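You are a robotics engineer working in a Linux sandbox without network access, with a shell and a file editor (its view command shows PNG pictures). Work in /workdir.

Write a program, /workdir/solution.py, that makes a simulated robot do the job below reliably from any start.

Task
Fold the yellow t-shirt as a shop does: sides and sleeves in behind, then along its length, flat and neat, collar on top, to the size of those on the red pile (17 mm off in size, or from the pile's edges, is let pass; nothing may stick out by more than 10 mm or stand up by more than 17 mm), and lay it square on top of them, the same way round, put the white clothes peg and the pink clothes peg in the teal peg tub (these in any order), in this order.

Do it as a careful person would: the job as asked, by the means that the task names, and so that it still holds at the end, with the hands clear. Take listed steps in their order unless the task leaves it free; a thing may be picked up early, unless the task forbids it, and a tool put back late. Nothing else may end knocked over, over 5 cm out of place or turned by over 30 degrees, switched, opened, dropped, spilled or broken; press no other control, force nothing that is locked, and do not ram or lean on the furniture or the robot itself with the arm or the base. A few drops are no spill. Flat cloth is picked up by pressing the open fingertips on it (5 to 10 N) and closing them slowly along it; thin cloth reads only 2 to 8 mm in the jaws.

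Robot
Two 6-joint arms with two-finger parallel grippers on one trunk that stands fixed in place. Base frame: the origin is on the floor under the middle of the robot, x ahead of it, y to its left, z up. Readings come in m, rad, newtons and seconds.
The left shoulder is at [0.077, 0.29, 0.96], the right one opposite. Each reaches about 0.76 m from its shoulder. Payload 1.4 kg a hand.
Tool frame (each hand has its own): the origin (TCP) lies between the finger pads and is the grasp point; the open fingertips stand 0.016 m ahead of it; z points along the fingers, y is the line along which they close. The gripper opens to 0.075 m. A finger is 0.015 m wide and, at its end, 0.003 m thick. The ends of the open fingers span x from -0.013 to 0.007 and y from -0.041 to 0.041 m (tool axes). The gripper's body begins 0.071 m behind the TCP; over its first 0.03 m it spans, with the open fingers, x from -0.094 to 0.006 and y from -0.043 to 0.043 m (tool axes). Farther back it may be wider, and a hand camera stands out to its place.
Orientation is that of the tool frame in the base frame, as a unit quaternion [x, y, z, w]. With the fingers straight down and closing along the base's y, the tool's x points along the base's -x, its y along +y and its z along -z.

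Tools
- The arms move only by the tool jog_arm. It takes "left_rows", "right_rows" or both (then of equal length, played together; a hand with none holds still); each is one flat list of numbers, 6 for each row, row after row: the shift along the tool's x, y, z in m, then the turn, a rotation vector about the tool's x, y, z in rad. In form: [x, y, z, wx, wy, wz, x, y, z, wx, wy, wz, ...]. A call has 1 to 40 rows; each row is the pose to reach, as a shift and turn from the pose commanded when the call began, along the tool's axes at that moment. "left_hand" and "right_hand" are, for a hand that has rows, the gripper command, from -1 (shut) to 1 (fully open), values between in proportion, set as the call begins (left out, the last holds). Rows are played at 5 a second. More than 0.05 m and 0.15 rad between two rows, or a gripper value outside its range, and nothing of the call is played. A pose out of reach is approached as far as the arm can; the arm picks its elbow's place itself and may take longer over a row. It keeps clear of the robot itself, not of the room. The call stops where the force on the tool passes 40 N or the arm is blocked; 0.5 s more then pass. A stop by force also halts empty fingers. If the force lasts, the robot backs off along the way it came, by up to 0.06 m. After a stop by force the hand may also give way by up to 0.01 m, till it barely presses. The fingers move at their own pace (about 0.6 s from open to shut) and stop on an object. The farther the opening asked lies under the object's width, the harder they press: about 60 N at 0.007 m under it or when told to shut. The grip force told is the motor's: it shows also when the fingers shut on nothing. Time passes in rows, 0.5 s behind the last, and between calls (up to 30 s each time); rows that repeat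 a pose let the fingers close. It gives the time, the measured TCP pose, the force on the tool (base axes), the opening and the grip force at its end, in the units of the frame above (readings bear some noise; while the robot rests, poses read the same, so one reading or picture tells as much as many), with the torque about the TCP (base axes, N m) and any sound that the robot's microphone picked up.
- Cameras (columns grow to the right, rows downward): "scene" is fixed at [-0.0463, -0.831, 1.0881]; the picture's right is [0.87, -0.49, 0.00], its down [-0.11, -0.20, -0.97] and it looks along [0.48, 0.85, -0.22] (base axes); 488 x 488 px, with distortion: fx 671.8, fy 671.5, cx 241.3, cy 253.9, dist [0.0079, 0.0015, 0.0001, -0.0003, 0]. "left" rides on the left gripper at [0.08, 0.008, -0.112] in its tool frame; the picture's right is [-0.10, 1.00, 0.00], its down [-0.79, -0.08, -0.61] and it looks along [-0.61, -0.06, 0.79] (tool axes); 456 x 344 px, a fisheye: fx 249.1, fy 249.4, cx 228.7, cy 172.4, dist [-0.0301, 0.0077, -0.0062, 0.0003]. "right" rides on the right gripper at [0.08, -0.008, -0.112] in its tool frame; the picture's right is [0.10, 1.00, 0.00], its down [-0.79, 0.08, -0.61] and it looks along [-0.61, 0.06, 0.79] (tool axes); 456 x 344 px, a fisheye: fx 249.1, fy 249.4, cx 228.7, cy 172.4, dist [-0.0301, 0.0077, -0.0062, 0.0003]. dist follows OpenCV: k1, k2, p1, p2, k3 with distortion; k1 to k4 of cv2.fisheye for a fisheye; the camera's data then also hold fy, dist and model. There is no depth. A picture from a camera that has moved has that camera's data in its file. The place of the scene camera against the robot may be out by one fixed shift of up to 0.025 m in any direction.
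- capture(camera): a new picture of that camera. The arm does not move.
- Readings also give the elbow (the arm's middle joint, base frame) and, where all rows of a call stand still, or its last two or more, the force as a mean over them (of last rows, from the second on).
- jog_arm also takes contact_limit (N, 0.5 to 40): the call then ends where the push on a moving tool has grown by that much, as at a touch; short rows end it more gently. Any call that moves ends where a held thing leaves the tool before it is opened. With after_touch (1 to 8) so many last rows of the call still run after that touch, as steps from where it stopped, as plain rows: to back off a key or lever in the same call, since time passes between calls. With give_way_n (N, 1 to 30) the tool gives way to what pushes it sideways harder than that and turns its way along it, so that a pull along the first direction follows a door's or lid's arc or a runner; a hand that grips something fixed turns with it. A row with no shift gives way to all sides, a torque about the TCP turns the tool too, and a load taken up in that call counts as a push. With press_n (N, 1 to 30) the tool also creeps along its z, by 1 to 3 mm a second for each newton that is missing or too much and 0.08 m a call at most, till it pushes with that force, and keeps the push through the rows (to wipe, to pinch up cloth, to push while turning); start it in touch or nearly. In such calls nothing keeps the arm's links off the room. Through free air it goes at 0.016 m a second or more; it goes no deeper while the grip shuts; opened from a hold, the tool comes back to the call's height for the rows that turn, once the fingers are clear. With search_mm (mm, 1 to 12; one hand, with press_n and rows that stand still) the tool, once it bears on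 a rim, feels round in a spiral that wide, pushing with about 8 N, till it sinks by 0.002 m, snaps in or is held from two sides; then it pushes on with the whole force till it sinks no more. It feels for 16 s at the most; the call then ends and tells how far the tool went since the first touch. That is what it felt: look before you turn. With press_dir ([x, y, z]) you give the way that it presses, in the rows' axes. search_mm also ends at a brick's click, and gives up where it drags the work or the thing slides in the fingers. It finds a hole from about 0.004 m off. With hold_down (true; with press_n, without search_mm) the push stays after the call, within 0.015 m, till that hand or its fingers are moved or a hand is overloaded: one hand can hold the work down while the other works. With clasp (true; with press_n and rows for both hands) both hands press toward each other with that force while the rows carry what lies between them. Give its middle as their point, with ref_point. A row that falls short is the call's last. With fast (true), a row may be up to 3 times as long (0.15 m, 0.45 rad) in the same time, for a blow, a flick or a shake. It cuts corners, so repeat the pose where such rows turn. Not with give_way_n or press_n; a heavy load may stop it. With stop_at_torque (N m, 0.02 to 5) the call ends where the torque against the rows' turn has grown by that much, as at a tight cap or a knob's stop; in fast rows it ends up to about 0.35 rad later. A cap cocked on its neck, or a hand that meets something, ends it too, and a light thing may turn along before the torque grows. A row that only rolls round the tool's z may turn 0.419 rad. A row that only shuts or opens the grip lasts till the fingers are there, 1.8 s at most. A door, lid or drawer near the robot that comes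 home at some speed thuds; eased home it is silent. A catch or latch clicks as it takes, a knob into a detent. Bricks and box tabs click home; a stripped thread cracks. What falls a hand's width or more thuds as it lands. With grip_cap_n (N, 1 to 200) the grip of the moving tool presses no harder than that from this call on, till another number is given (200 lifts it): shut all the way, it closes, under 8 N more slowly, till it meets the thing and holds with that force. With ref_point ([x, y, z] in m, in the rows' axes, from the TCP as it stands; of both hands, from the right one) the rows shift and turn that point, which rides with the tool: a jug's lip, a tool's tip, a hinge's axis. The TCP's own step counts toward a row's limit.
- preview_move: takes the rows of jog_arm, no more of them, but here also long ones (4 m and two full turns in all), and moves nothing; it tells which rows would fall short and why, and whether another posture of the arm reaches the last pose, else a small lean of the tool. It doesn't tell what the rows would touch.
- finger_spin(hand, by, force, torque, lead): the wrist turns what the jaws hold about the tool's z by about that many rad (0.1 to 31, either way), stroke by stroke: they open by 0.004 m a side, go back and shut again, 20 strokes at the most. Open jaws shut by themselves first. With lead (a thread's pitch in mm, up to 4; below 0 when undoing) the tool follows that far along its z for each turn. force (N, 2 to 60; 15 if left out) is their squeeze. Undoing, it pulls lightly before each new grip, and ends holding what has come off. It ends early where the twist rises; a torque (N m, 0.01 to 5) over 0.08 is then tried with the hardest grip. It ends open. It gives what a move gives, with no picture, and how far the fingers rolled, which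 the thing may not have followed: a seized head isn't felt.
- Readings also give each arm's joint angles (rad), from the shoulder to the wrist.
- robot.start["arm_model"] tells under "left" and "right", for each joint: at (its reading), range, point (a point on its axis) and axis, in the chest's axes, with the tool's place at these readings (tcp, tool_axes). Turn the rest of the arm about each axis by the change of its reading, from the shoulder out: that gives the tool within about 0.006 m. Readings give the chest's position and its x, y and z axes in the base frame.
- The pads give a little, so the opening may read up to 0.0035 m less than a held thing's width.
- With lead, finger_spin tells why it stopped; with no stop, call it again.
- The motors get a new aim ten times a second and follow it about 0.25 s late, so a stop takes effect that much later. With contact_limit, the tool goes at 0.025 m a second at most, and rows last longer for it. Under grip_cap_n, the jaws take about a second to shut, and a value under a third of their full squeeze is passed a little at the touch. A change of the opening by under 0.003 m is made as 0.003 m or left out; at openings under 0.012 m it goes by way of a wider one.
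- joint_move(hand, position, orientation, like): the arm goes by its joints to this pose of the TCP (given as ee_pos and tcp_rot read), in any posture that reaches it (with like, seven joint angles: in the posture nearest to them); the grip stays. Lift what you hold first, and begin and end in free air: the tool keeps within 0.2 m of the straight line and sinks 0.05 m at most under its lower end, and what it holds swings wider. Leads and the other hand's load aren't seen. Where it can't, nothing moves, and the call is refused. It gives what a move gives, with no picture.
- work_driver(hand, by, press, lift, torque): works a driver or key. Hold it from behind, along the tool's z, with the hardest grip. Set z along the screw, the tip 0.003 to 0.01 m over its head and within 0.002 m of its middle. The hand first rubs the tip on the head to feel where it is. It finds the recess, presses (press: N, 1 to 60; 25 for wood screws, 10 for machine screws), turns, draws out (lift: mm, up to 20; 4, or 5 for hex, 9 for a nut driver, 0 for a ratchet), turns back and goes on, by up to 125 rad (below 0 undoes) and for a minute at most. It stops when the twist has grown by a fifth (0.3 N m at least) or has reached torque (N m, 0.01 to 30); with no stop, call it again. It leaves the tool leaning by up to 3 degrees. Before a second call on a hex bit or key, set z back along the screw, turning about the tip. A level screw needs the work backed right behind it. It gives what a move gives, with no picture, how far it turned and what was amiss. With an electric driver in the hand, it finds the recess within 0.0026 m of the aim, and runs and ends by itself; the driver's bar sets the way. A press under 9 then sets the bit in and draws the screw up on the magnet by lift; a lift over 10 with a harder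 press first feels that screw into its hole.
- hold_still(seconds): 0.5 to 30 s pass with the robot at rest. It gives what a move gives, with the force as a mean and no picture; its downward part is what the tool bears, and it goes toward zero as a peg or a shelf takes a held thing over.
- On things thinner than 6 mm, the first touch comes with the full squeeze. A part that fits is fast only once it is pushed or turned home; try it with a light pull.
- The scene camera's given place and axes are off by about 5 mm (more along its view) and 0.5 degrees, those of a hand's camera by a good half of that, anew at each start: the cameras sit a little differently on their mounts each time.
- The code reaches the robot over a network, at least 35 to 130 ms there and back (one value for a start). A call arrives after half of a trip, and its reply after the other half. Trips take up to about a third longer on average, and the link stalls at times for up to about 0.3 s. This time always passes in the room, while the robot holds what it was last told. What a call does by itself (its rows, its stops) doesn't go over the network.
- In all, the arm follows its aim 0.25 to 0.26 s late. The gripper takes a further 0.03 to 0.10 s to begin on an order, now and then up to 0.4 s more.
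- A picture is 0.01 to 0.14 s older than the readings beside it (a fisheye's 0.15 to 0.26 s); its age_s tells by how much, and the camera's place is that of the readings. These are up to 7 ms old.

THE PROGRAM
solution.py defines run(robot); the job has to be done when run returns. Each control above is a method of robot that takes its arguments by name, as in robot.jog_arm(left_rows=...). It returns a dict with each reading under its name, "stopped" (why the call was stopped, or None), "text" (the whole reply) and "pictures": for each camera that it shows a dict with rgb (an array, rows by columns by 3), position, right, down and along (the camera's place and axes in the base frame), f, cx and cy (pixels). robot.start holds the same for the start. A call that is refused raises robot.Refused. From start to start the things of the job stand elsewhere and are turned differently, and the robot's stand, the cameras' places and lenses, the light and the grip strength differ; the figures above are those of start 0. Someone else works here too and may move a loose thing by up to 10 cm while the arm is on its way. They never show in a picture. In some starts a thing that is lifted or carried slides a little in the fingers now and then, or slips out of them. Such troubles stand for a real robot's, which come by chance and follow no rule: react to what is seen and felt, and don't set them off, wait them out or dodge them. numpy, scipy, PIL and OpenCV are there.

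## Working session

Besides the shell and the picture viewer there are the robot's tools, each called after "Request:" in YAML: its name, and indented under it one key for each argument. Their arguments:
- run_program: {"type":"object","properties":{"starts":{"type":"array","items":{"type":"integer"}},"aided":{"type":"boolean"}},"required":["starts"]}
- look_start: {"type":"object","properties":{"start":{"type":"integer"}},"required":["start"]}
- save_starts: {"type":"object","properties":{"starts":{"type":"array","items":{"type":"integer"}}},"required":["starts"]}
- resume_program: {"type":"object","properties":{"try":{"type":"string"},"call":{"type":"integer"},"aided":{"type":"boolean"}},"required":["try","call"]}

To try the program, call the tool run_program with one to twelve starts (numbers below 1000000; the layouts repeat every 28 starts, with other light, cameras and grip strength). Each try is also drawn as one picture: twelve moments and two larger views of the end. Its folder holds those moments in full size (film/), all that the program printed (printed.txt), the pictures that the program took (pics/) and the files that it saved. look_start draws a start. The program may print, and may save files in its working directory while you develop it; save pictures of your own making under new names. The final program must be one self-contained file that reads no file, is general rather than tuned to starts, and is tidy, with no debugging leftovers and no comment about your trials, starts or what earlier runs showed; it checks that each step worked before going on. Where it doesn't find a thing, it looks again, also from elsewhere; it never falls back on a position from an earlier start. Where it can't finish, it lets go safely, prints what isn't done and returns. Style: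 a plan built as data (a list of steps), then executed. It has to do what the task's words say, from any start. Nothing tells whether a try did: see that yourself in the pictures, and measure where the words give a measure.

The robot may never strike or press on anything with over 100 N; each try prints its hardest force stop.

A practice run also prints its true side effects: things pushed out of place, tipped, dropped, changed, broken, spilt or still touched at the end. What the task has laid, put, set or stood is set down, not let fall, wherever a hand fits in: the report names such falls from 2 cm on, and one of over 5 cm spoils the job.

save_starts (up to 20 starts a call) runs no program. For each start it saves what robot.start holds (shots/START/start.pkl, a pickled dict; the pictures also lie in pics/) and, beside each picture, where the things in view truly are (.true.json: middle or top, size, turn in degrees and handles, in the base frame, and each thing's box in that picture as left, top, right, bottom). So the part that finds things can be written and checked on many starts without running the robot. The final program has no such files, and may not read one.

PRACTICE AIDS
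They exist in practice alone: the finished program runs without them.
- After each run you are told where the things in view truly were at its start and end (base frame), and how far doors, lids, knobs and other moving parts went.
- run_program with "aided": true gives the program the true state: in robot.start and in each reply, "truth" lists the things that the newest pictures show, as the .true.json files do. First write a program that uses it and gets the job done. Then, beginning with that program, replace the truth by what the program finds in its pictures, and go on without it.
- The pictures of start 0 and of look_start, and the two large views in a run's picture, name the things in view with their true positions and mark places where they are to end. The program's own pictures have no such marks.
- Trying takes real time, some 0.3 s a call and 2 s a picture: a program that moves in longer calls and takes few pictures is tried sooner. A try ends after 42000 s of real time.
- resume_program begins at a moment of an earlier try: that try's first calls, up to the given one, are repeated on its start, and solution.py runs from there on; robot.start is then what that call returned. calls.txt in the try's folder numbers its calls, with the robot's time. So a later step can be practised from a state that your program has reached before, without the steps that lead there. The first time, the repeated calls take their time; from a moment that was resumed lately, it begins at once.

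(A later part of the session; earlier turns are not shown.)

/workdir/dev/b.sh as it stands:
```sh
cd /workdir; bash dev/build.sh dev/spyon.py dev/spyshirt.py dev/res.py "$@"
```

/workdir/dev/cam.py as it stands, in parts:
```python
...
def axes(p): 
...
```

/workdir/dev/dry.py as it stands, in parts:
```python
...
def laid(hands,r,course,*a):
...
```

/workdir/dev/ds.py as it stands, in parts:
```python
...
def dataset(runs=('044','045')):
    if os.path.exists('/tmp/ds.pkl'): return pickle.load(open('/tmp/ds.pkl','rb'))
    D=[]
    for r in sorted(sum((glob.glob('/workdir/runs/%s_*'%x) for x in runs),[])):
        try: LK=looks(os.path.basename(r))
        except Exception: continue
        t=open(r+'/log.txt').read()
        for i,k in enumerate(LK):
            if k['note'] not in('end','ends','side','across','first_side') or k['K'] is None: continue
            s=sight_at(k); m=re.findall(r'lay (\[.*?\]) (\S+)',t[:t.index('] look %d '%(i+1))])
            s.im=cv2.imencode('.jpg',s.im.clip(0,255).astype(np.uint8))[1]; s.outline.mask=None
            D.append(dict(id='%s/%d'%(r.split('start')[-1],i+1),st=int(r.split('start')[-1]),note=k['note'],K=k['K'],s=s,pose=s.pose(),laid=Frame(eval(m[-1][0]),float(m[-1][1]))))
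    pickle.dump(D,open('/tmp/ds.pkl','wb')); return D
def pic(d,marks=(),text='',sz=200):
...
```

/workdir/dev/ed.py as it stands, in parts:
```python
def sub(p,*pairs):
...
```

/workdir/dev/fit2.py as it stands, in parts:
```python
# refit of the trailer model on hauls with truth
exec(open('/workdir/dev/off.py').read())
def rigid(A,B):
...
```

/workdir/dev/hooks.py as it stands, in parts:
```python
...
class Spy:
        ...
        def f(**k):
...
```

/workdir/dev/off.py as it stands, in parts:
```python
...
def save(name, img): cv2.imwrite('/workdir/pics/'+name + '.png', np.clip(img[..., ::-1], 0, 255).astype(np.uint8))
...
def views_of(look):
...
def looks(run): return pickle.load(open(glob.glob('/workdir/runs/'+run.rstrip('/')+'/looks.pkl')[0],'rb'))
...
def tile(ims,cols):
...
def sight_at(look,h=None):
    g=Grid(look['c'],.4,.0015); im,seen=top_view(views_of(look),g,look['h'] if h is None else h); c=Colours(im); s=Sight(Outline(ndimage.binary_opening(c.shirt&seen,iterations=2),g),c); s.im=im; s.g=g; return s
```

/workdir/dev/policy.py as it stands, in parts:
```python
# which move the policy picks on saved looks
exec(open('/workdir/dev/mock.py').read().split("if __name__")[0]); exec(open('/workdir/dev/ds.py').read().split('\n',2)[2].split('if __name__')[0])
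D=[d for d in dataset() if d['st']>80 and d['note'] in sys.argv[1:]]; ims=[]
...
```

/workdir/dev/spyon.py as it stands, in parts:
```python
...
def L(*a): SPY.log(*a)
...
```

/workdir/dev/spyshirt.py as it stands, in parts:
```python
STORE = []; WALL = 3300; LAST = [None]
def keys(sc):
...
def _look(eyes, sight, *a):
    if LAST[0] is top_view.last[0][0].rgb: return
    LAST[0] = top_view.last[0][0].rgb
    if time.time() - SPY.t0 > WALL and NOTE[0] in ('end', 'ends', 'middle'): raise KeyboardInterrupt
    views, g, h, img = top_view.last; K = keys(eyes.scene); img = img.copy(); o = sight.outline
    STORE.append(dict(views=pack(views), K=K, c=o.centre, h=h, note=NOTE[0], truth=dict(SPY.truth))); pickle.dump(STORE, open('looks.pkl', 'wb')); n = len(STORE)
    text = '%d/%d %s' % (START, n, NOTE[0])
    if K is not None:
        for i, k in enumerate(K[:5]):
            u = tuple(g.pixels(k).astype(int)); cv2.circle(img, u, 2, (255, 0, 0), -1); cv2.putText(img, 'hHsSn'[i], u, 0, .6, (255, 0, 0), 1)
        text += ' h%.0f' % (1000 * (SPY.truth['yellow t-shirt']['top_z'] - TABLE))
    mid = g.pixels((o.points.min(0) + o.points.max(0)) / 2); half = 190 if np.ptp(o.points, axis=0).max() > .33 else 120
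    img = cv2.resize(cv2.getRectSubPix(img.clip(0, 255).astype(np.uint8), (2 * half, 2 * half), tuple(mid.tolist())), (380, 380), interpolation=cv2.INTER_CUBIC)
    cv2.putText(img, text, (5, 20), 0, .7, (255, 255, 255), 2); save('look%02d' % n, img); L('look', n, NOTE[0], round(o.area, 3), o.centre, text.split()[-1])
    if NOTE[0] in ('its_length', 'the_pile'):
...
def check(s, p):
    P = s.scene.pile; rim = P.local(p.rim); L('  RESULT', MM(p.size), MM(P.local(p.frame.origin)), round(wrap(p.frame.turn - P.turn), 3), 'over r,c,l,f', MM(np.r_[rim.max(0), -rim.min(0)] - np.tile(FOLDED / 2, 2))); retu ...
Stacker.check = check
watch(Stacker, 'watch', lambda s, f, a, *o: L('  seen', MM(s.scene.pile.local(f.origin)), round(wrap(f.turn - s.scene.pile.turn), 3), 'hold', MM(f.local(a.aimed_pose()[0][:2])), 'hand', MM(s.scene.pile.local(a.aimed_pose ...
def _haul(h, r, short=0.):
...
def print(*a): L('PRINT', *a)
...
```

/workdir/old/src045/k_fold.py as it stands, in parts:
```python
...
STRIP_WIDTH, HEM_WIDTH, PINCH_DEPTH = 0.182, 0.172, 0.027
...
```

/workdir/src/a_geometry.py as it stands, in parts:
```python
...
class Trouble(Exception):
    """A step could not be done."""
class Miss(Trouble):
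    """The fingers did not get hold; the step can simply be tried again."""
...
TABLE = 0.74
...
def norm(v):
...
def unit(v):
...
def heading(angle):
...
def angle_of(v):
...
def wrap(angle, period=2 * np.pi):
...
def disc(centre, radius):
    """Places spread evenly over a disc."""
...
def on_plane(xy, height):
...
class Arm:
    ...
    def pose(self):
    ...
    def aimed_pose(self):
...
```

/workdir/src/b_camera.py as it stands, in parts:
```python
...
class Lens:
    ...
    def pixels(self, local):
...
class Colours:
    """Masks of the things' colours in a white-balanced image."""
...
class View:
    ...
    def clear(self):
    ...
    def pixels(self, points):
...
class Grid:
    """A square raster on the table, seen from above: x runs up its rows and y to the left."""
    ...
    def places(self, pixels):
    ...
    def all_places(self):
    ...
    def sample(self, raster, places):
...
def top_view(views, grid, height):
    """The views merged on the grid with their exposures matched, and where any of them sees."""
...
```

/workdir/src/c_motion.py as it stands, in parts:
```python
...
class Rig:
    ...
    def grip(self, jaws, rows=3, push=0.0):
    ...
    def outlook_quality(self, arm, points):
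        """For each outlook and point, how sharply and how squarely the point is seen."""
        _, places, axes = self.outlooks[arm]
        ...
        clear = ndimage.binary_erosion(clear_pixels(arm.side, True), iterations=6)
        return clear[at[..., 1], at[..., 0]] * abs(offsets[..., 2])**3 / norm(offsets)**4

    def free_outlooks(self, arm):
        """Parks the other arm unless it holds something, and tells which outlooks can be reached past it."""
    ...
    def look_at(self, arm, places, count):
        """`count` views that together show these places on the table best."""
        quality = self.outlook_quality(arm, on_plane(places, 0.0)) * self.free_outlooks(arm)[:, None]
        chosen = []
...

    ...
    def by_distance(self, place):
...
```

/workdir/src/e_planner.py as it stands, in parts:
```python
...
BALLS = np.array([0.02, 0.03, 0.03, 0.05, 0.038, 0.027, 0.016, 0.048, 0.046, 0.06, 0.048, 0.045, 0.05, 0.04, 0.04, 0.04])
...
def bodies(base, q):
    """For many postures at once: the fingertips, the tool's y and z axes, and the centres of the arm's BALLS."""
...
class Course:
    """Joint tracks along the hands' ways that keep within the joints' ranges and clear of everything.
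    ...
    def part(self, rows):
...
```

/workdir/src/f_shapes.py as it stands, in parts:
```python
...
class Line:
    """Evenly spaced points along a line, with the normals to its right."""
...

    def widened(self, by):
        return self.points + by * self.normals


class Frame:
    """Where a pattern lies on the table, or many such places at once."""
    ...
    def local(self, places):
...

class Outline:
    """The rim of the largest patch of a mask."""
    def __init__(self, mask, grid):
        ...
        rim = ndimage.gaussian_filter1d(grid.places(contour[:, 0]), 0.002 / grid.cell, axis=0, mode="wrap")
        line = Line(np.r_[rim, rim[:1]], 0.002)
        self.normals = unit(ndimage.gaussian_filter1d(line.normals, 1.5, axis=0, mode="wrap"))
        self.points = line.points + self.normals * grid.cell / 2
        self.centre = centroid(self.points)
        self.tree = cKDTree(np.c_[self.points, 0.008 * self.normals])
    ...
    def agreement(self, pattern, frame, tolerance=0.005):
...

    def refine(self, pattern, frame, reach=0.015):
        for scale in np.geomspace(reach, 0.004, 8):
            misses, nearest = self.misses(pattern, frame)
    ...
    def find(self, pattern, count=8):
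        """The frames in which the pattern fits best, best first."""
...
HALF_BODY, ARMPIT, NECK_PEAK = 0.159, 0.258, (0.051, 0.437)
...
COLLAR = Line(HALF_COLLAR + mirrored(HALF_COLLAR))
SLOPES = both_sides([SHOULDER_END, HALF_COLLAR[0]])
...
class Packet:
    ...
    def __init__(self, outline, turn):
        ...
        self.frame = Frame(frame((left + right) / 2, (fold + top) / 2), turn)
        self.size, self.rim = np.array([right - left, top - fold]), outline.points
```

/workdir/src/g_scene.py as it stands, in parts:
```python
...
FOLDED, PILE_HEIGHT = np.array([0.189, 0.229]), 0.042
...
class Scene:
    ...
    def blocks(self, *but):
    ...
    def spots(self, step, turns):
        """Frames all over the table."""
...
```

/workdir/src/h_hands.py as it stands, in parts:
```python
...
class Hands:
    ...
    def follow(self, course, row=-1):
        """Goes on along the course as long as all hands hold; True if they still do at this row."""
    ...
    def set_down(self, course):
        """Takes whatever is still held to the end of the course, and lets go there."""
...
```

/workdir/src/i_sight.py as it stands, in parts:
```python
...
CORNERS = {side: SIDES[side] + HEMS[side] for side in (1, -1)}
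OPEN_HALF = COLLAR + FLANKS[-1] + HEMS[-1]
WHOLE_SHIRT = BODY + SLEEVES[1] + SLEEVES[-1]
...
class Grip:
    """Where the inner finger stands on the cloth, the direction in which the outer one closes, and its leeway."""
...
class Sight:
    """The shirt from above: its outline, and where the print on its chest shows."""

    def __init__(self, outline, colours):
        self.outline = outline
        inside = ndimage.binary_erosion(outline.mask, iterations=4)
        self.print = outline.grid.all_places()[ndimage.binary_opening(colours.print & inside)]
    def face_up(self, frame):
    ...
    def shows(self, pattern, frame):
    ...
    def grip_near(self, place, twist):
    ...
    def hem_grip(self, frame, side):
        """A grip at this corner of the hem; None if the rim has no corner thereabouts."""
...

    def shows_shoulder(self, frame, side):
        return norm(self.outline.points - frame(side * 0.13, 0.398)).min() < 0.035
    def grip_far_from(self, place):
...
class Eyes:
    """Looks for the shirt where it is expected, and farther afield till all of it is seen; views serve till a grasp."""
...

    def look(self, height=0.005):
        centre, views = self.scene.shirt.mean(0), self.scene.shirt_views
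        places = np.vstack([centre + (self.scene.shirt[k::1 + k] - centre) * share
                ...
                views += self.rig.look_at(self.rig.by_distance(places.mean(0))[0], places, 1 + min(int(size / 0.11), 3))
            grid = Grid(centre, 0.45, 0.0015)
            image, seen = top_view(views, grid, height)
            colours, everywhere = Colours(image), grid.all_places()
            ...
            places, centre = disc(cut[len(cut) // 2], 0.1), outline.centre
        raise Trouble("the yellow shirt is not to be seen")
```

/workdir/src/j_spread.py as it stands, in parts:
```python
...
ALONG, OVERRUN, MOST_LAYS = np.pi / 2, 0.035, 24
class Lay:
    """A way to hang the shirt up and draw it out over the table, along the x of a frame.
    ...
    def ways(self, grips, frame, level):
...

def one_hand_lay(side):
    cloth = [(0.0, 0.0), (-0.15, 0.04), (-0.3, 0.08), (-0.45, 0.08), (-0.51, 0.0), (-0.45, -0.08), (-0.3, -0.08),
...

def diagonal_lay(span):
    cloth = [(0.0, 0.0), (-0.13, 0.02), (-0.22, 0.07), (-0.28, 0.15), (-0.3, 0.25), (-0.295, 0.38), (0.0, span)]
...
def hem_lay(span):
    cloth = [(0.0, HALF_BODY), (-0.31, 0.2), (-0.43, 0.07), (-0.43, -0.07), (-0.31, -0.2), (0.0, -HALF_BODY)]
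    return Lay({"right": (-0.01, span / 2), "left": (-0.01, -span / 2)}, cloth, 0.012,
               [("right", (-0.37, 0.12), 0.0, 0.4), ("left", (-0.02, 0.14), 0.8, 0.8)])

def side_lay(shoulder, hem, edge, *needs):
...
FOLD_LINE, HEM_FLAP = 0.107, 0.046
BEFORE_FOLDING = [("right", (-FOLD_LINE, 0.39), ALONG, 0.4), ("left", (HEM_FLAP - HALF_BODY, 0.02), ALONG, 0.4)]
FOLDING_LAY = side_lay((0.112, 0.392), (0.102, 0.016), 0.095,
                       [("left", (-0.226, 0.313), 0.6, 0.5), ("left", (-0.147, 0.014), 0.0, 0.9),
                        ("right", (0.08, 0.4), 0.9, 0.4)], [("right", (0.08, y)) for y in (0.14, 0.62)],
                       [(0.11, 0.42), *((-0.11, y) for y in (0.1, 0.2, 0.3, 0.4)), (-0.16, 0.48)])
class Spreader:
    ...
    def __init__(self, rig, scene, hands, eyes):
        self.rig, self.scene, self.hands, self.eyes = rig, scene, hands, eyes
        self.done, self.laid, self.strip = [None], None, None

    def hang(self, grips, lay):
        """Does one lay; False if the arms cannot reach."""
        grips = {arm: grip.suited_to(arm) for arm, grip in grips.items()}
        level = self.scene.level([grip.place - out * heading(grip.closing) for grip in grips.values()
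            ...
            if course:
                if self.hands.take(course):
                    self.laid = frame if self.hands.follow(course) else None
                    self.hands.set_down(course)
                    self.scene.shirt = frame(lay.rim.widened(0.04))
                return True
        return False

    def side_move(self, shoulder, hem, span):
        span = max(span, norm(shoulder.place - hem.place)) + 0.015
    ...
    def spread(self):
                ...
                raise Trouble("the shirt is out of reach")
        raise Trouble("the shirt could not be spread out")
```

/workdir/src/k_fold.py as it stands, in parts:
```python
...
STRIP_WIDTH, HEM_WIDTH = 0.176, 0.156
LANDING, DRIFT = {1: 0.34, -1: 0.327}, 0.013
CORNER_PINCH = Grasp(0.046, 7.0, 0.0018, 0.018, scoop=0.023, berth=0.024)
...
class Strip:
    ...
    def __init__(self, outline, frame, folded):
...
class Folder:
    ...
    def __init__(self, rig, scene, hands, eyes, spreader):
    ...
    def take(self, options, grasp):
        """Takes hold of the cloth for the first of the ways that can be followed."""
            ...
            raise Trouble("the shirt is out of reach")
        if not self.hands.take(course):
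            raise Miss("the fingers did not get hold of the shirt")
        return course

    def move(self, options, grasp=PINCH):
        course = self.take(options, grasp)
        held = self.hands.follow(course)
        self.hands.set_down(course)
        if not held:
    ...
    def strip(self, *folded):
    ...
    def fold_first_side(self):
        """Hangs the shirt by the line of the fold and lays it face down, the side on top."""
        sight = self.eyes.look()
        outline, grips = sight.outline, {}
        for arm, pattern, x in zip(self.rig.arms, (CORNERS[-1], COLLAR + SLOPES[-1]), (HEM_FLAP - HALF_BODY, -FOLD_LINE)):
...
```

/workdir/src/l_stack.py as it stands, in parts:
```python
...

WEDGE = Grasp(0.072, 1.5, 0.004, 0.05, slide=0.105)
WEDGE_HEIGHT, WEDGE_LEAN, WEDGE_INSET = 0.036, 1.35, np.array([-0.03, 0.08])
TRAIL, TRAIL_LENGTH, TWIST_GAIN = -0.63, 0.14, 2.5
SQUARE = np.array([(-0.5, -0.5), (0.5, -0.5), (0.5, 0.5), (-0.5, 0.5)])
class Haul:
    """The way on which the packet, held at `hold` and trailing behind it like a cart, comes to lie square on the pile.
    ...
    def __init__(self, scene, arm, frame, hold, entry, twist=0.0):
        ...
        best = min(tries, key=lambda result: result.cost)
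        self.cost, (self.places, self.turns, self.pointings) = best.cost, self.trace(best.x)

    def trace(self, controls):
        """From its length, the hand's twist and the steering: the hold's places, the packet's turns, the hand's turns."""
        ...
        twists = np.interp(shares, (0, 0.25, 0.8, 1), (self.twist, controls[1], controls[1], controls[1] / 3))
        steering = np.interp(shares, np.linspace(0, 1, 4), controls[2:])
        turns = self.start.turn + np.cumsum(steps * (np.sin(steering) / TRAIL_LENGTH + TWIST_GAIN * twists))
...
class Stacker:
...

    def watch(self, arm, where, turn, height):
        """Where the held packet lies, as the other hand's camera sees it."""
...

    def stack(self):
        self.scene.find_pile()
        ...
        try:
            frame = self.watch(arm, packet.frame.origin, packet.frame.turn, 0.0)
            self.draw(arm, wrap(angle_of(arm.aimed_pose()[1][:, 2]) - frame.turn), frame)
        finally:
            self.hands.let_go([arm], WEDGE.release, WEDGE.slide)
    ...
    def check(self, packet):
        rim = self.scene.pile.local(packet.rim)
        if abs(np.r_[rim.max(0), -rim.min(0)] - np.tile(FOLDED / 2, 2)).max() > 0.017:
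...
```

```bash
cd /workdir; sed -n '/^class View/,$p' src/b_camera.py; cat > dev/held.py <<'E'
# held.py size cols RUN_startS/first-last ...: looks in the pile's frame
exec(open('/workdir/dev/off.py').read())
ims=[]; N=int(sys.argv[1])
for a in sys.argv[3:]:
    r,n=a.split('/'); LK=looks(r); a,b=map(int,n.split('-')); P=Frame(*[k for k in LK if 'haul' in k][0]['haul']['pile'])
    for i in range(a,b+1):
        k=LK[i-1]; g=Grid(P.origin,.3,.001); V=views_of(k); im=top_view(V,g,k['h'])[0].clip(0,255).astype(np.uint8)
        u=np.linspace(-.19,.19,N); Q=np.stack(np.meshgrid(u-.02,.02-u),-1); m=np.float32(g.pixels(P(Q))); im=cv2.remap(im,m[...,0],m[...,1],1)
        px=lambda p:((np.array(p)*[1,-1]+[.21,.21])/.38*N).astype(np.int32); cv2.polylines(im,[px(SQUARE*FOLDED)],True,(255,255,255))
        cv2.putText(im,'%s/%d %s'%(r.split('start')[1],i,(np.r_[P.local(V[0].position[:2]),V[0].position[2]-TABLE]*100).round().astype(int)),(3,14),0,.5,(255,255,255)); ims.append(im)
save('tmp',tile(ims,int(sys.argv[2])))
E
python3 dev/held.py 300 4 046_start112/12-15 046_start123/18-21 046_start114/29-32
```

```text
class View:
    """A hand camera's picture, placed by the arm's present calibration."""

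    def __init__(self, arm, rgb):
        self.arm, self.rgb, self.lens = arm, rgb, arm.lens
        self.q, self.way, self.shut = arm.read.copy(), arm.way.copy(), arm.width < 0.03
        self.nudge = np.zeros(6)
        self.place()

    def place(self):
        position, axes = self.arm.camera_at(self.q, self.way)
        self.position, self.axes = position + self.nudge[:3], rot_of(self.nudge[3:]) @ axes

    def clear(self):
        return clear_pixels(self.arm.side, self.shut)

    def image(self):
        """The picture, white-balanced on the grey body of the gripper."""
        grey = self.rgb[305:, 180:280].reshape(-1, 3).mean(0) + 4
        return (self.rgb * np.clip(grey[1] / grey, 0.87, 1.15)).astype(np.float32)

    def pixels(self, points):
        return self.lens.pixels((points - self.position) @ self.axes)

    def ground(self, pixels, height=0.0):
        rays = self.lens.rays(pixels) @ self.axes.T
        reach = (TABLE + height - self.position[2]) / np.minimum(rays[..., 2], -1e-3)
        return self.position[:2] + rays[..., :2] * reach[..., None]


class Grid:
    """A square raster on the table, seen from above: x runs up its rows and y to the left."""

    def __init__(self, centre, half, cell):
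        self.centre, self.cell, self.size = np.asarray(centre, float)[:2], cell, 2 * int(half / cell) + 1

    def places(self, pixels):
        return self.centre - (np.asarray(pixels, float)[..., ::-1] - self.size // 2) * self.cell

    def pixels(self, places):
        return ((self.centre - np.asarray(places)[..., :2]) / self.cell + self.size // 2)[..., ::-1]

    def all_places(self):
        return self.places(np.stack(np.meshgrid(np.arange(self.size), np.arange(self.size)), -1))

    def sample(self, raster, places):
        at = np.clip(np.round(self.pixels(places)).astype(int), 0, self.size - 1)
        return raster[at[..., 1], at[..., 0]]


def rectify(view, grid, height):
    """A view laid out on the grid, and how good it is at each place."""
    points = on_plane(grid.all_places(), height)
    at = view.pixels(points).astype(np.float32)
    inside = np.minimum(cv2.distanceTransform(view.clear().astype(np.uint8), cv2.DIST_L2, 3) / 10, 1)
    offset = view.position - points
    quality = cv2.remap(inside, at, None, cv2.INTER_LINEAR) * offset[..., 2]**2 / norm(offset)**3
    return cv2.remap(view.image(), at, None, cv2.INTER_CUBIC).clip(0), quality


def top_view(views, grid, height):
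    """The views merged on the grid with their exposures matched, and where any of them sees."""
    merged, weights = np.zeros((grid.size, grid.size, 3)), np.zeros((grid.size, grid.size))
    for view in views:
        image, quality = rectify(view, grid, height)
        shared = (quality > 0.3) & (weights > 0.3**10)
        if shared.sum() > 200:
            image *= np.median(merged[shared].sum(1) / (image[shared].sum(1) + 1))
        weights += quality**10
        merged += (image - merged) * (quality**10 / (weights + 1e-40))[..., None]
    return merged.astype(np.float32), weights > 1e-20
```

View /workdir/pics/tmp.png

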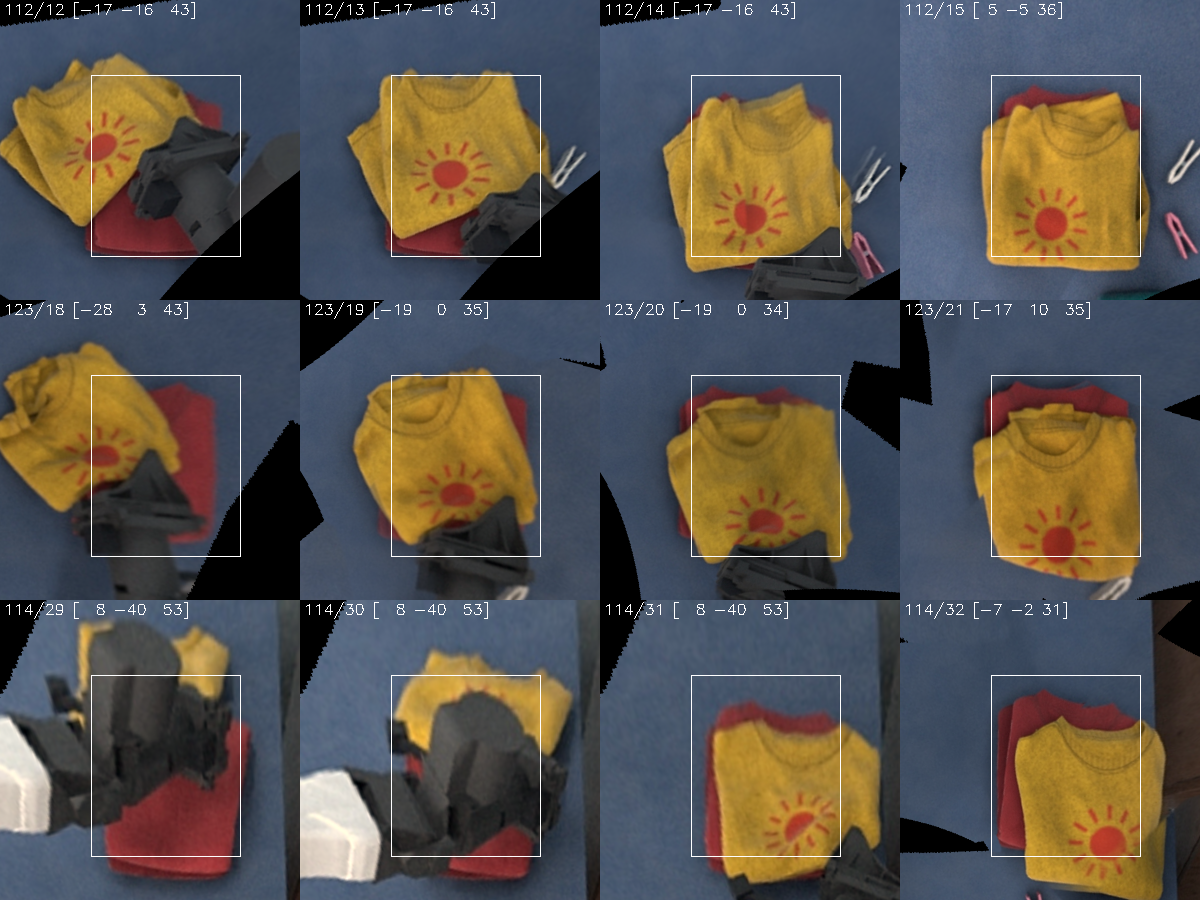

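```bash
cd /workdir; cp -r src old/src046; cat > /tmp/e.py <<'E'
exec(open('dev/ed.py').read())
sub('src/f','''    def widened(self, by):''','''    def part(self, chosen, frame):
        """The chosen points, as they lie in this frame."""
        line = copy.copy(self)
        line.points, line.normals = frame.local(self.points[chosen]), self.normals[chosen] @ frame.axes.T
        return line

    def widened(self, by):''',
'class Outline:','class Outline(Line):',
'''        line = Line(np.r_[rim, rim[:1]], 0.002)
        self.normals = unit(ndimage.gaussian_filter1d(line.normals, 1.5, axis=0, mode="wrap"))
        self.points = line.points + self.normals * grid.cell / 2
''','''        super().__init__(np.r_[rim, rim[:1]], 0.002)
        self.normals = unit(ndimage.gaussian_filter1d(self.normals, 1.5, axis=0, mode="wrap"))
        self.points += self.normals * grid.cell / 2
''',
'self.size, self.rim = np.array([right - left, top - fold]), outline.points','self.size, self.outline = np.array([right - left, top - fold]), outline')
sub('src/i','OPEN_HALF = COLLAR','RIGHT_ANGLE = Line([(-0.15, 0.0), (0.0, 0.0), (0.0, 0.15)])\nOPEN_SHOULDER = COLLAR + SLOPES[-1]\nOPEN_HALF = COLLAR',
'''    def shows_shoulder(''','''    def open_side(self):
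        """The frames that go with the hem's corner and with the shoulder on the side x < 0; None unless both show."""
        hems, yokes = ([frame for frame in self.outline.find(pattern, 12) if self.shows(pattern, frame) > 0.72]
                       for pattern in (CORNERS[-1], OPEN_SHOULDER))
        for yoke, hem in itertools.product(yokes, hems):
            if abs(wrap(hem.turn - yoke.turn)) < 0.6 and norm(hem(-0.11, 0.25) - yoke(-0.11, 0.25)) < 0.05:
                return hem, yoke
        return None

    def line_grips(self, frames, lines):
        """Grips at the hem and at the shoulder of the open side, so far from the shirt's middle."""
        for frame, line, sign in zip(frames, lines, (1, -1)):
            points = frame.local(self.outline.points)
            edge = (sign * points[abs(points[:, 0] + line) < 0.003, 1]).min()
            yield Grip(frame(-line, sign * (edge + PINCH_DEPTH)), frame.turn + sign * np.pi / 2, 0.3)

    def is_hem_corner(self, place):
        return any(self.shows(RIGHT_ANGLE, frame) > 0.82 and norm(frame.origin - place) < 0.06
                   for frame in self.outline.find(RIGHT_ANGLE))

    def shows_shoulder(''')
sub('src/j',('def one_hand_lay(side):','def diagonal_lay'),'''def one_hand_lay(side, toward="right"):
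    cloth = [(0.0, 0.0), (-0.15, 0.04), (-0.3, 0.08), (-0.45, 0.08), (-0.51, 0.0), (-0.45, -0.08), (-0.3, -0.08),
             (-0.15, -0.04)]
    other = "left" if toward == "right" else "right"
    return Lay({side: (0.02, 0.0)}, cloth, 0.015,
               [(toward, (-0.02, 0.0), 0.0, 1.0)] + [(other, (-0.47, y), 0.0, 0.7) for y in (-0.06, 0.06)])


''',
'''    return Lay({"right": (-0.01, span / 2), "left": (-0.01, -span / 2)}, cloth, 0.012,
               [("right", (-0.37, 0.12), 0.0, 0.4),''','''    return Lay({"right": (0.02, span / 2), "left": (0.02, -span / 2)}, cloth, 0.012,
               [("right", (-0.37, 0.13), 0.0, 0.4),''',
('    def side_move(self','        raise Trouble("the shirt could not be spread out")'),'''    def side_move(self, hem, shoulder):
        span = max(norm(shoulder.place - hem.place), 0.345) + 0.02
        lay = side_lay((0.125, span + 0.016), (0.13, 0.016), 0.145, BEFORE_FOLDING)
        return "side", {self.rig.right: shoulder, self.rig.left: hem}, lay

    def side_moves(self, sight, frame, hems):
        """Ways to take a side by its hem and its shoulder. Taking the side x < 0 turns the shirt over."""
        last, open_side = self.done[-1], sight.open_side()
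        sides = (-1,) if last == "side" else (1, -1) if sight.face_up(frame) else (-1, 1)
        if open_side and sides[0] == -1:
            yield self.side_move(*sight.line_grips(open_side, (0.122, 0.122)))
        for (x, y), side in itertools.product(((0.13, 0.398), (0.165, 0.378), (0.105, 0.41)), sides):
            if hems[side] and (sight.shows_shoulder(frame, side) or last == "hem"):
                yield self.side_move(hems[side], sight.grip_near(frame(side * x, y), 0.4))
        if self.strip:
            yield self.side_move(sight.grip_near(self.strip(-0.13, -0.04), 0.8), sight.grip_near(self.strip(-0.085, 0.42), 0.4))

    def moves(self, sight):
        """What could be done after the last lays, the most promising first: its name, the grips and the lay."""
        (left, right), last, frame = self.rig.arms, self.done[-1], sight.pose()
        known = sight.outline.area > 0.078 and sight.shows(WHOLE_SHIRT, frame) > 0.3
        hems = {side: sight.hem_grip(frame, side) if known else None for side in (1, -1)}
        if not set(self.done[-4:]) <= {"side", "fold"}:
            yield from self.side_moves(sight, frame, hems)
        if all(hems.values()) and last != "hem" and sight.shows(CORNERS[1] + CORNERS[-1], frame) > 0.55:
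            corners = sorted(hems.values(), key=lambda grip: grip.place @ (0.5, 1.0))
            yield "hem", dict(zip((right, left), corners)), hem_lay(norm(corners[0].place - corners[1].place) + 0.01)
        lowest = sight.grip_far_from(sight.outline.centre if self.laid is None else
                                     self.laid.origin if last in ("end", "middle") else self.laid(2.0, 0.2))
        ends = sorted([lowest, sight.grip_far_from(lowest.place)], key=lambda grip: grip.place[1])
        span = norm(ends[0].place - ends[1].place)
        if last == "end" and span > 0.37:
            yield "ends", {right: ends[0], left: ends[1]}, diagonal_lay(span + 0.02)
        for arm in self.rig.arms:
            yield "end", {arm: lowest}, one_hand_lay(arm.side, "left" if sight.is_hem_corner(lowest.place) else "right")
        for arm in self.rig.arms:
            yield "end", {arm: sight.grip_near(arm.base[:2] + (0.35, 0.0), 1.0)}, one_hand_lay(arm.side)
        for arm, share in itertools.product(self.rig.by_distance(sight.outline.centre), (0.0, 0.5, 0.85)):
            near = sight.grip_near(arm.base[:2], 9.0)
            near.place += (1 - share) * (sight.outline.centre - near.place)
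            yield "middle", {arm: near}, one_hand_lay(arm.side)

    def spread(self):
        for _ in range(MOST_LAYS):
            sight = self.eyes.look()
            open_side = self.done[-1] == "side" and sight.open_side()
            if open_side and sight.face_up(open_side[1]):
                self.done.append("fold")
                return
            try:
                self.done.append(next(name for name, grips, lay in self.moves(sight) if self.hang(grips, lay)))
            except StopIteration:
                raise Trouble("the shirt is out of reach") from None
            except Miss:
                continue
            self.strip = None
''',
'''                if self.hands.take(course):
                    self.laid = frame if self.hands.follow(course) else None
                    self.hands.set_down(course)
                    self.scene.shirt = frame(lay.rim.widened(0.04))
                return True
''','''                if not self.hands.take(course):
                    self.missed.append(spot)
                    raise Miss("the fingers did not get hold of the shirt")
                self.laid, self.missed = frame if self.hands.follow(course) else None, []
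                self.hands.set_down(course)
                self.scene.shirt = frame(lay.rim.widened(0.04))
                return True
''',
'''        """Does one lay; False if the arms cannot reach."""
''','''        """Does one lay; False if the arms cannot reach, or have missed the cloth there twice."""
        spot = np.mean([grip.place for grip in grips.values()], 0)
        if sum(norm(spot - missed) < 0.025 for missed in self.missed) > 1:
            return False
''',
'self.done, self.laid, self.strip = [None], None, None','self.done, self.missed, self.laid, self.strip = [None], [], None, None')
sub('src/i','> 3e-4','> 1.5e-4')
sub('src/k',('''        outline, grips = sight.outline, {}''','''        sight = self.eyes.look()
        self.frame = sight'''),'''        open_side = sight.open_side()
        grips = open_side and dict(zip(self.rig.arms, sight.line_grips(open_side, (HALF_BODY - HEM_FLAP, FOLD_LINE))))
        if not grips or not self.spreader.hang(grips, FOLDING_LAY):
            raise Trouble("the line of the first fold is out of reach")
''','{1: 0.34, -1: 0.327}','{1: 0.315, -1: 0.302}')
sub('src/l','np.array([-0.03, 0.08])','np.array([-0.028, 0.052])','slide=0.105','slide=0.078',
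'TRAIL, TRAIL_LENGTH, TWIST_GAIN = -0.63, 0.14, 2.5','TRAIL, TRAIL_LENGTH, TWIST_GAIN = -0.8, 0.2, 6.0',
'''        steering = np.interp''','''        twists = self.twist + (twists - self.twist) * min(self.distance / 0.08, 1)
        steering = np.interp''',
'self.cost, (self.places, self.turns, self.pointings) = best.cost, self.trace(best.x)','self.cost, self.length, (self.places, self.turns, self.pointings) = best.cost, best.x[0], self.trace(best.x)',
('    def watch(self','    def stack(self'),'''    def watch(self, arm, hold, expected):
        """Where the held packet lies, by those parts of its rim that the other hand's camera sees far from the hold."""
        self.scene.shirt = disc(expected.origin, 0.16)
        self.scene.shirt_views = self.rig.look_at(arm.partner, expected(disc(-0.4 * hold, 0.11)), 1)
        outline, packet = self.eyes.look(PILE_HEIGHT + 0.014).outline, self.folder.packet
        self.scene.shirt_views = []
        rim = packet.outline.part(norm(packet.outline.points - packet.frame(hold)) > 0.11, packet.frame)
        fits = [outline.refine(rim, Frame(Frame(expected(hold), turn)(-hold), turn), 0.04, 0.01)
                for turn in expected.turn + np.array([0.0, -0.25, 0.25])]
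        frame = max(fits, key=lambda fit: outline.agreement(rim, fit, 0.01))
        return frame if outline.agreement(rim, frame, 0.01) > 0.45 and norm(frame(hold) - expected(hold)) < 0.045 else expected

    def draw(self, arm, frame):
        """Goes in ever shorter legs, each planned anew from where the packet is seen to be."""
        entry = wrap(angle_of(arm.aimed_pose()[1][:, 2]) - frame.turn)
        for short in (0.085, 0.045, 0.02, 0.008, 0.0):
            place, tool = arm.aimed_pose()
            hold = frame.local(place[:2])
            haul = Haul(self.scene, arm, frame, hold, entry, wrap(angle_of(tool[:, 2]) - entry - frame.turn))
            if haul.length < short + 0.004:
                continue
            course = Course(haul.ways(short), self.scene.blocks())
            if course.fault > 12 or not self.hands.follow(course):
                raise Trouble("the folded shirt could not be drawn onto the pile")
            if short:
                frame = self.watch(arm, hold, haul.expected)
                entry -= np.clip(frame.turn - haul.expected.turn, -0.2, 0.2) * (short > 0.04)

''',
'''            frame = self.watch(arm, packet.frame.origin, packet.frame.turn, 0.0)
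            self.draw(arm, wrap(angle_of(arm.aimed_pose()[1][:, 2]) - frame.turn), frame)
''','''            self.draw(arm, packet.frame)
''','packet.rim)','packet.outline.points)')
sub('src/f','''reach=0.015):
        for scale in np.geomspace(reach, 0.004, 8):''','''reach=0.015, tolerance=0.004):
        for scale in np.geomspace(reach, tolerance, 8):''')
sub('src/c','''        return clear[at[..., 1], at[..., 0]] * abs(offsets[..., 2])**3 / norm(offsets)**4
''','''        balls = bodies(arm.partner.base, arm.partner.aim)[3] - places[:, None]
        along = np.maximum(unit(offsets) @ balls.transpose(0, 2, 1), 0)
        hidden = (norm(balls)[:, None]**2 - along**2 < BALLS**2).any(-1)
        return (clear[at[..., 1], at[..., 0]] & ~hidden) * abs(offsets[..., 2])**3 / norm(offsets)**4
''','how sharply and how squarely the point is seen.','how sharply and how squarely the point is seen past the other arm.')
E
cat dev/ed.py; python3 /tmp/e.py; sed -n '/def one_hand_lay/,/def hem_lay/p' src/j_spread.py; tail -8 src/j_spread.py; sed -n '/def fold_first/,/def turn_in/p' src/k_fold.py; grep -n "^def disc" -A4 src/*.py; grep -n "class Miss" -B5 -A3 src/*.py
```

```text
def sub(p,*pairs):
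    import glob
    p=glob.glob('/workdir/'+p+'*')[0]; s=open(p).read()
    for a,b in zip(pairs[::2],pairs[1::2]):
        if isinstance(a,tuple): i=s.index(a[0]); j=s.index(a[1],i) if a[1] else len(s); s=s[:i]+b+s[j:]
        else:
            assert a in s,(p,a); s=s.replace(a,b)
    open(p,'w').write(s)
def one_hand_lay(side, toward="right"):
    cloth = [(0.0, 0.0), (-0.15, 0.04), (-0.3, 0.08), (-0.45, 0.08), (-0.51, 0.0), (-0.45, -0.08), (-0.3, -0.08),
             (-0.15, -0.04)]
    other = "left" if toward == "right" else "right"
    return Lay({side: (0.02, 0.0)}, cloth, 0.015,
               [(toward, (-0.02, 0.0), 0.0, 1.0)] + [(other, (-0.47, y), 0.0, 0.7) for y in (-0.06, 0.06)])


def diagonal_lay(span):
    cloth = [(0.0, 0.0), (-0.13, 0.02), (-0.22, 0.07), (-0.28, 0.15), (-0.3, 0.25), (-0.295, 0.38), (0.0, span)]
    return Lay({"right": (0.02, 0.0), "left": (0.02, span)}, cloth, 0.035,
               [("right", (-0.28, 0.23), 0.0, 0.7), ("right", (-0.14, 0.03), 1.0, 0.7), ("left", (0.0, span), 0.0, 2.0),
                ("left", (-0.29, 0.37), 0.0, 2.0)])


def hem_lay(span):
            except StopIteration:
                raise Trouble("the shirt is out of reach") from None
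            except Miss:
                continue
            self.strip = None
        raise Trouble("the shirt could not be spread out")


    def fold_first_side(self):
        """Hangs the shirt by the line of the fold and lays it face down, the side on top."""
        sight = self.eyes.look()
        open_side = sight.open_side()
        grips = open_side and dict(zip(self.rig.arms, sight.line_grips(open_side, (HALF_BODY - HEM_FLAP, FOLD_LINE))))
        if not grips or not self.spreader.hang(grips, FOLDING_LAY):
            raise Trouble("the line of the first fold is out of reach")
        sight = self.eyes.look()
        self.frame = sight.outline.find(OPEN_HALF)[0]
        if sight.shows(OPEN_HALF, self.frame) < 0.65 or sight.face_up(self.frame):
            raise Trouble("the shirt does not lie flat and face down")
        strip = self.strip(1)
        askew = max(abs(strip.collar[0]), abs(strip.sides[:3] - (0.006 - HALF_BODY, STRIP_WIDTH / 2)).max())
        if askew > 0.022 or strip.farthest(-1.0, 0.1)[0] > -0.21:
            raise Trouble("the first side is not folded neatly")

    def turn_in(self, held, width, closing, rise, shift):
src/a_geometry.py:83:def disc(centre, radius):
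src/a_geometry.py-84-    """Places spread evenly over a disc."""
src/a_geometry.py-85-    index = np.arange(80) + 0.5
src/a_geometry.py-86-    return centre + (heading(2.4 * index) * radius * np.sqrt(index / 80)).T
src/a_geometry.py-87-
src/a_geometry.py-16-
src/a_geometry.py-17-class Trouble(Exception):
src/a_geometry.py-18-    """A step could not be done."""
src/a_geometry.py-19-
src/a_geometry.py-20-
src/a_geometry.py:21:class Miss(Trouble):
src/a_geometry.py-22-    """The fingers did not get hold; the step can simply be tried again."""
src/a_geometry.py-23-
src/a_geometry.py-24-
```

```bash
cd /workdir; cat > /tmp/e.py <<'E'
exec(open('dev/ed.py').read())
sub('src/j','self.done[-4:]) <=','self.done[-6:]) <=')
sub('src/c','self.outlook_quality(arm, on_plane(places, 0.0)) * self.free_outlooks(arm)[:, None]','self.free_outlooks(arm)[:, None] * self.outlook_quality(arm, on_plane(places, 0.0))')
sub('src/i','''    def __init__(self, outline, colours):
        self.outline = outline
''','''    def __init__(self, outline, colours, seen):
        self.outline, self.seen = outline, seen
''','its outline, and where the print on its chest shows.','its outline, where the print on its chest shows, and what is `seen` at all.',
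'''    def look(self, height=0.005):
''','''    def sight(self, views, centre, height):
        grid = Grid(centre, 0.45, 0.0015)
        image, seen = top_view(views, grid, height)
        colours, on_table = Colours(image), self.scene.on_table(grid.all_places())
        mask = ndimage.binary_opening((colours.shirt | colours.print) & seen & on_table, iterations=2)
        return Sight(Outline(mask, grid), colours, seen) if mask.sum() * grid.cell**2 > 0.004 else None

    def look(self, height=0.005):
''',('''            grid = Grid(centre, 0.45, 0.0015)
            image''','''        raise Trouble("the yellow shirt is not to be seen")'''),'''            sight = self.sight(views, centre, height)
            if sight is None:
                places = self.scene.spots(0.07, [0.0]).origin
                continue
            outline, grid = sight.outline, sight.outline.grid
            whole = np.r_[outline.points, grid.all_places()[::10, ::10][outline.mask[::10, ::10] > 0]]
            cut = whole[~grid.sample(ndimage.binary_erosion(sight.seen, iterations=5), whole)]
            if not len(cut):
                self.scene.shirt = outline.widened(0.03)[::10]
                return sight
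            places, centre = disc(cut[len(cut) // 2], 0.1), outline.centre
''')
sub('src/l',('''        self.scene.shirt = disc(expected.origin, 0.16)''','''        rim = packet'''),'''        views = self.rig.look_at(arm.partner, expected(disc(-0.25 * hold, 0.13)), 1)
        sight = self.eyes.sight(views, expected.origin, PILE_HEIGHT + 0.014)
        if sight is None:
            return expected
        outline, packet = sight.outline, self.folder.packet
''')
sub('dev/off.py',',g),c); s.im',',g),c,seen); s.im')
sub('dev/ds.py',"'across',","'hem',")
sub('dev/spyshirt.py','rim = P.local(p.rim)','rim = P.local(p.outline.points)',"WALL = 3300","WALL = 2300","('end', 'ends', 'middle')","('end', 'ends', 'middle', 'side', 'hem')",
"watch(Stacker, 'watch', lambda s, f, a, *o: L(","watch(Eyes, 'sight', lambda s, r, *a: setattr(Eyes, 'last', r))\nwatch(Stacker, 'watch', lambda s, f, a, *o: (Eyes.last and _look(s.eyes, Eyes.last)) or L(f is not o[-1],")
E
python3 /tmp/e.py; rm -f /tmp/ds.pkl; time python3 dev/ds.py 046; cat > /tmp/t.py <<'E'
exec(open('/workdir/dev/off.py').read()); exec(open('/workdir/dev/ds.py').read().split('\n',2)[2].split('if __name__')[0])
ims=[]
for d in dataset():
    if d['note'] not in('side','hem','first_side'): continue
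    s=d['s']; o=s.open_side()
    ims.append(pic(d,[(g.place,g.place-.05*heading(g.closing),(0,255,255)) for g in (s.line_grips(o,(.113,.107)) if o else [])],'UP'*bool(o and s.face_up(o[1])),160))
save('tmp',tile(ims,12))
E
python3 /tmp/t.py
```

```text
218
real	1m10.146s
user	1m8.723s
sys	0m1.583s
```

View /workdir/pics/tmp.png

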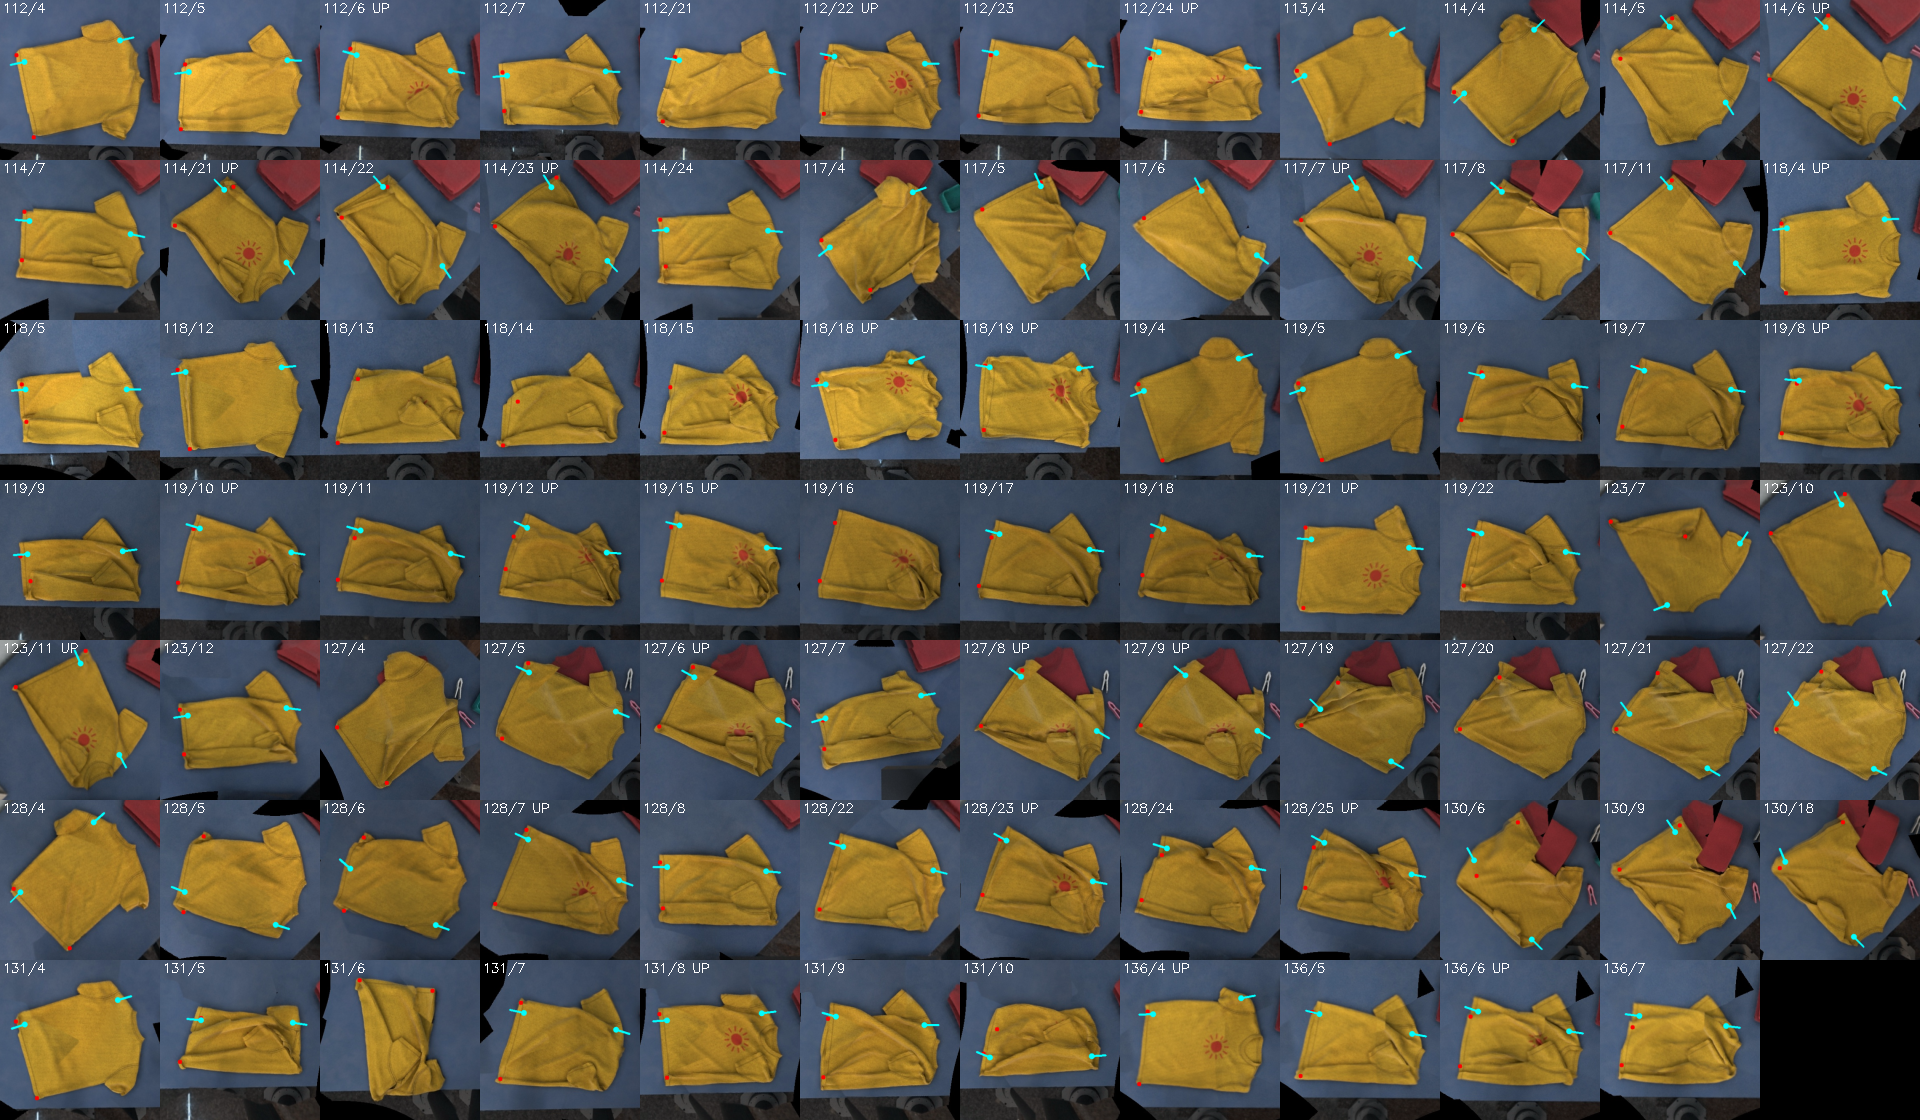

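```bash
cd /workdir; cat > /tmp/t.py <<'E'
exec(open('/workdir/dev/off.py').read()); exec(open('/workdir/dev/ds.py').read().split('\n',2)[2].split('if __name__')[0])
T=[];F=[]
for d in dataset():
    if d['note'] not in('side','hem','first_side'): continue
    s=d['s']; t=f=(0,0)
    for fr in s.outline.find(OPEN_SHOULDER,30):
        a=(round(s.outline.agreement(OPEN_SHOULDER,fr,.004),2),round(s.outline.agreement(COLLAR,fr,.004),2))
        if norm(fr(0,.41)-d['K'][4,:2])<.035: t=max(t,a)
        else: f=max(f,a)
    T.append(t);F.append(f)
    if t[0]<.7 or f[0]>t[0]: print(d['id'],*t,'|',*f,end=';  ')
print(np.percentile(T,[5,25,50],axis=0),np.percentile(F,[50,90,100],axis=0))
E
python3 /tmp/t.py
```

```text
117/4 0.54 0.44 | 0.56 0.48;  117/6 0.5 0.34 | 0.6 0.51;  118/14 0.69 0.66 | 0.72 0.63;  118/18 0.6 0.46 | 0.62 0.49;  119/6 0 0 | 0.63 0.53;  119/11 0.65 0.66 | 0.56 0.53;  119/16 0.52 0.35 | 0.56 0.52;  119/18 0.67 0.64 | 0.56 0.53;  123/12 0.69 0.65 | 0.62 0.55;  127/4 0.5 0.52 | 0.53 0.51;  127/19 0.67 0.71 | 0.65 0.62;  127/20 0.68 0.71 | 0.63 0.61;  128/24 0.67 0.66 | 0.65 0.57;  131/5 0 0 | 0.54 0.48;  131/6 0 0 | 0.58 0.52;  131/10 0.5 0.39 | 0.67 0.55;  136/4 0.6 0.52 | 0.74 0.68;  136/7 0.6 0.66 | 0.65 0.59;  [[0.5   0.354]
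 [0.71  0.675]
 [0.82  0.79 ]] [[0.63  0.57 ]
 [0.708 0.65 ]
 [0.75  0.7  ]]
```

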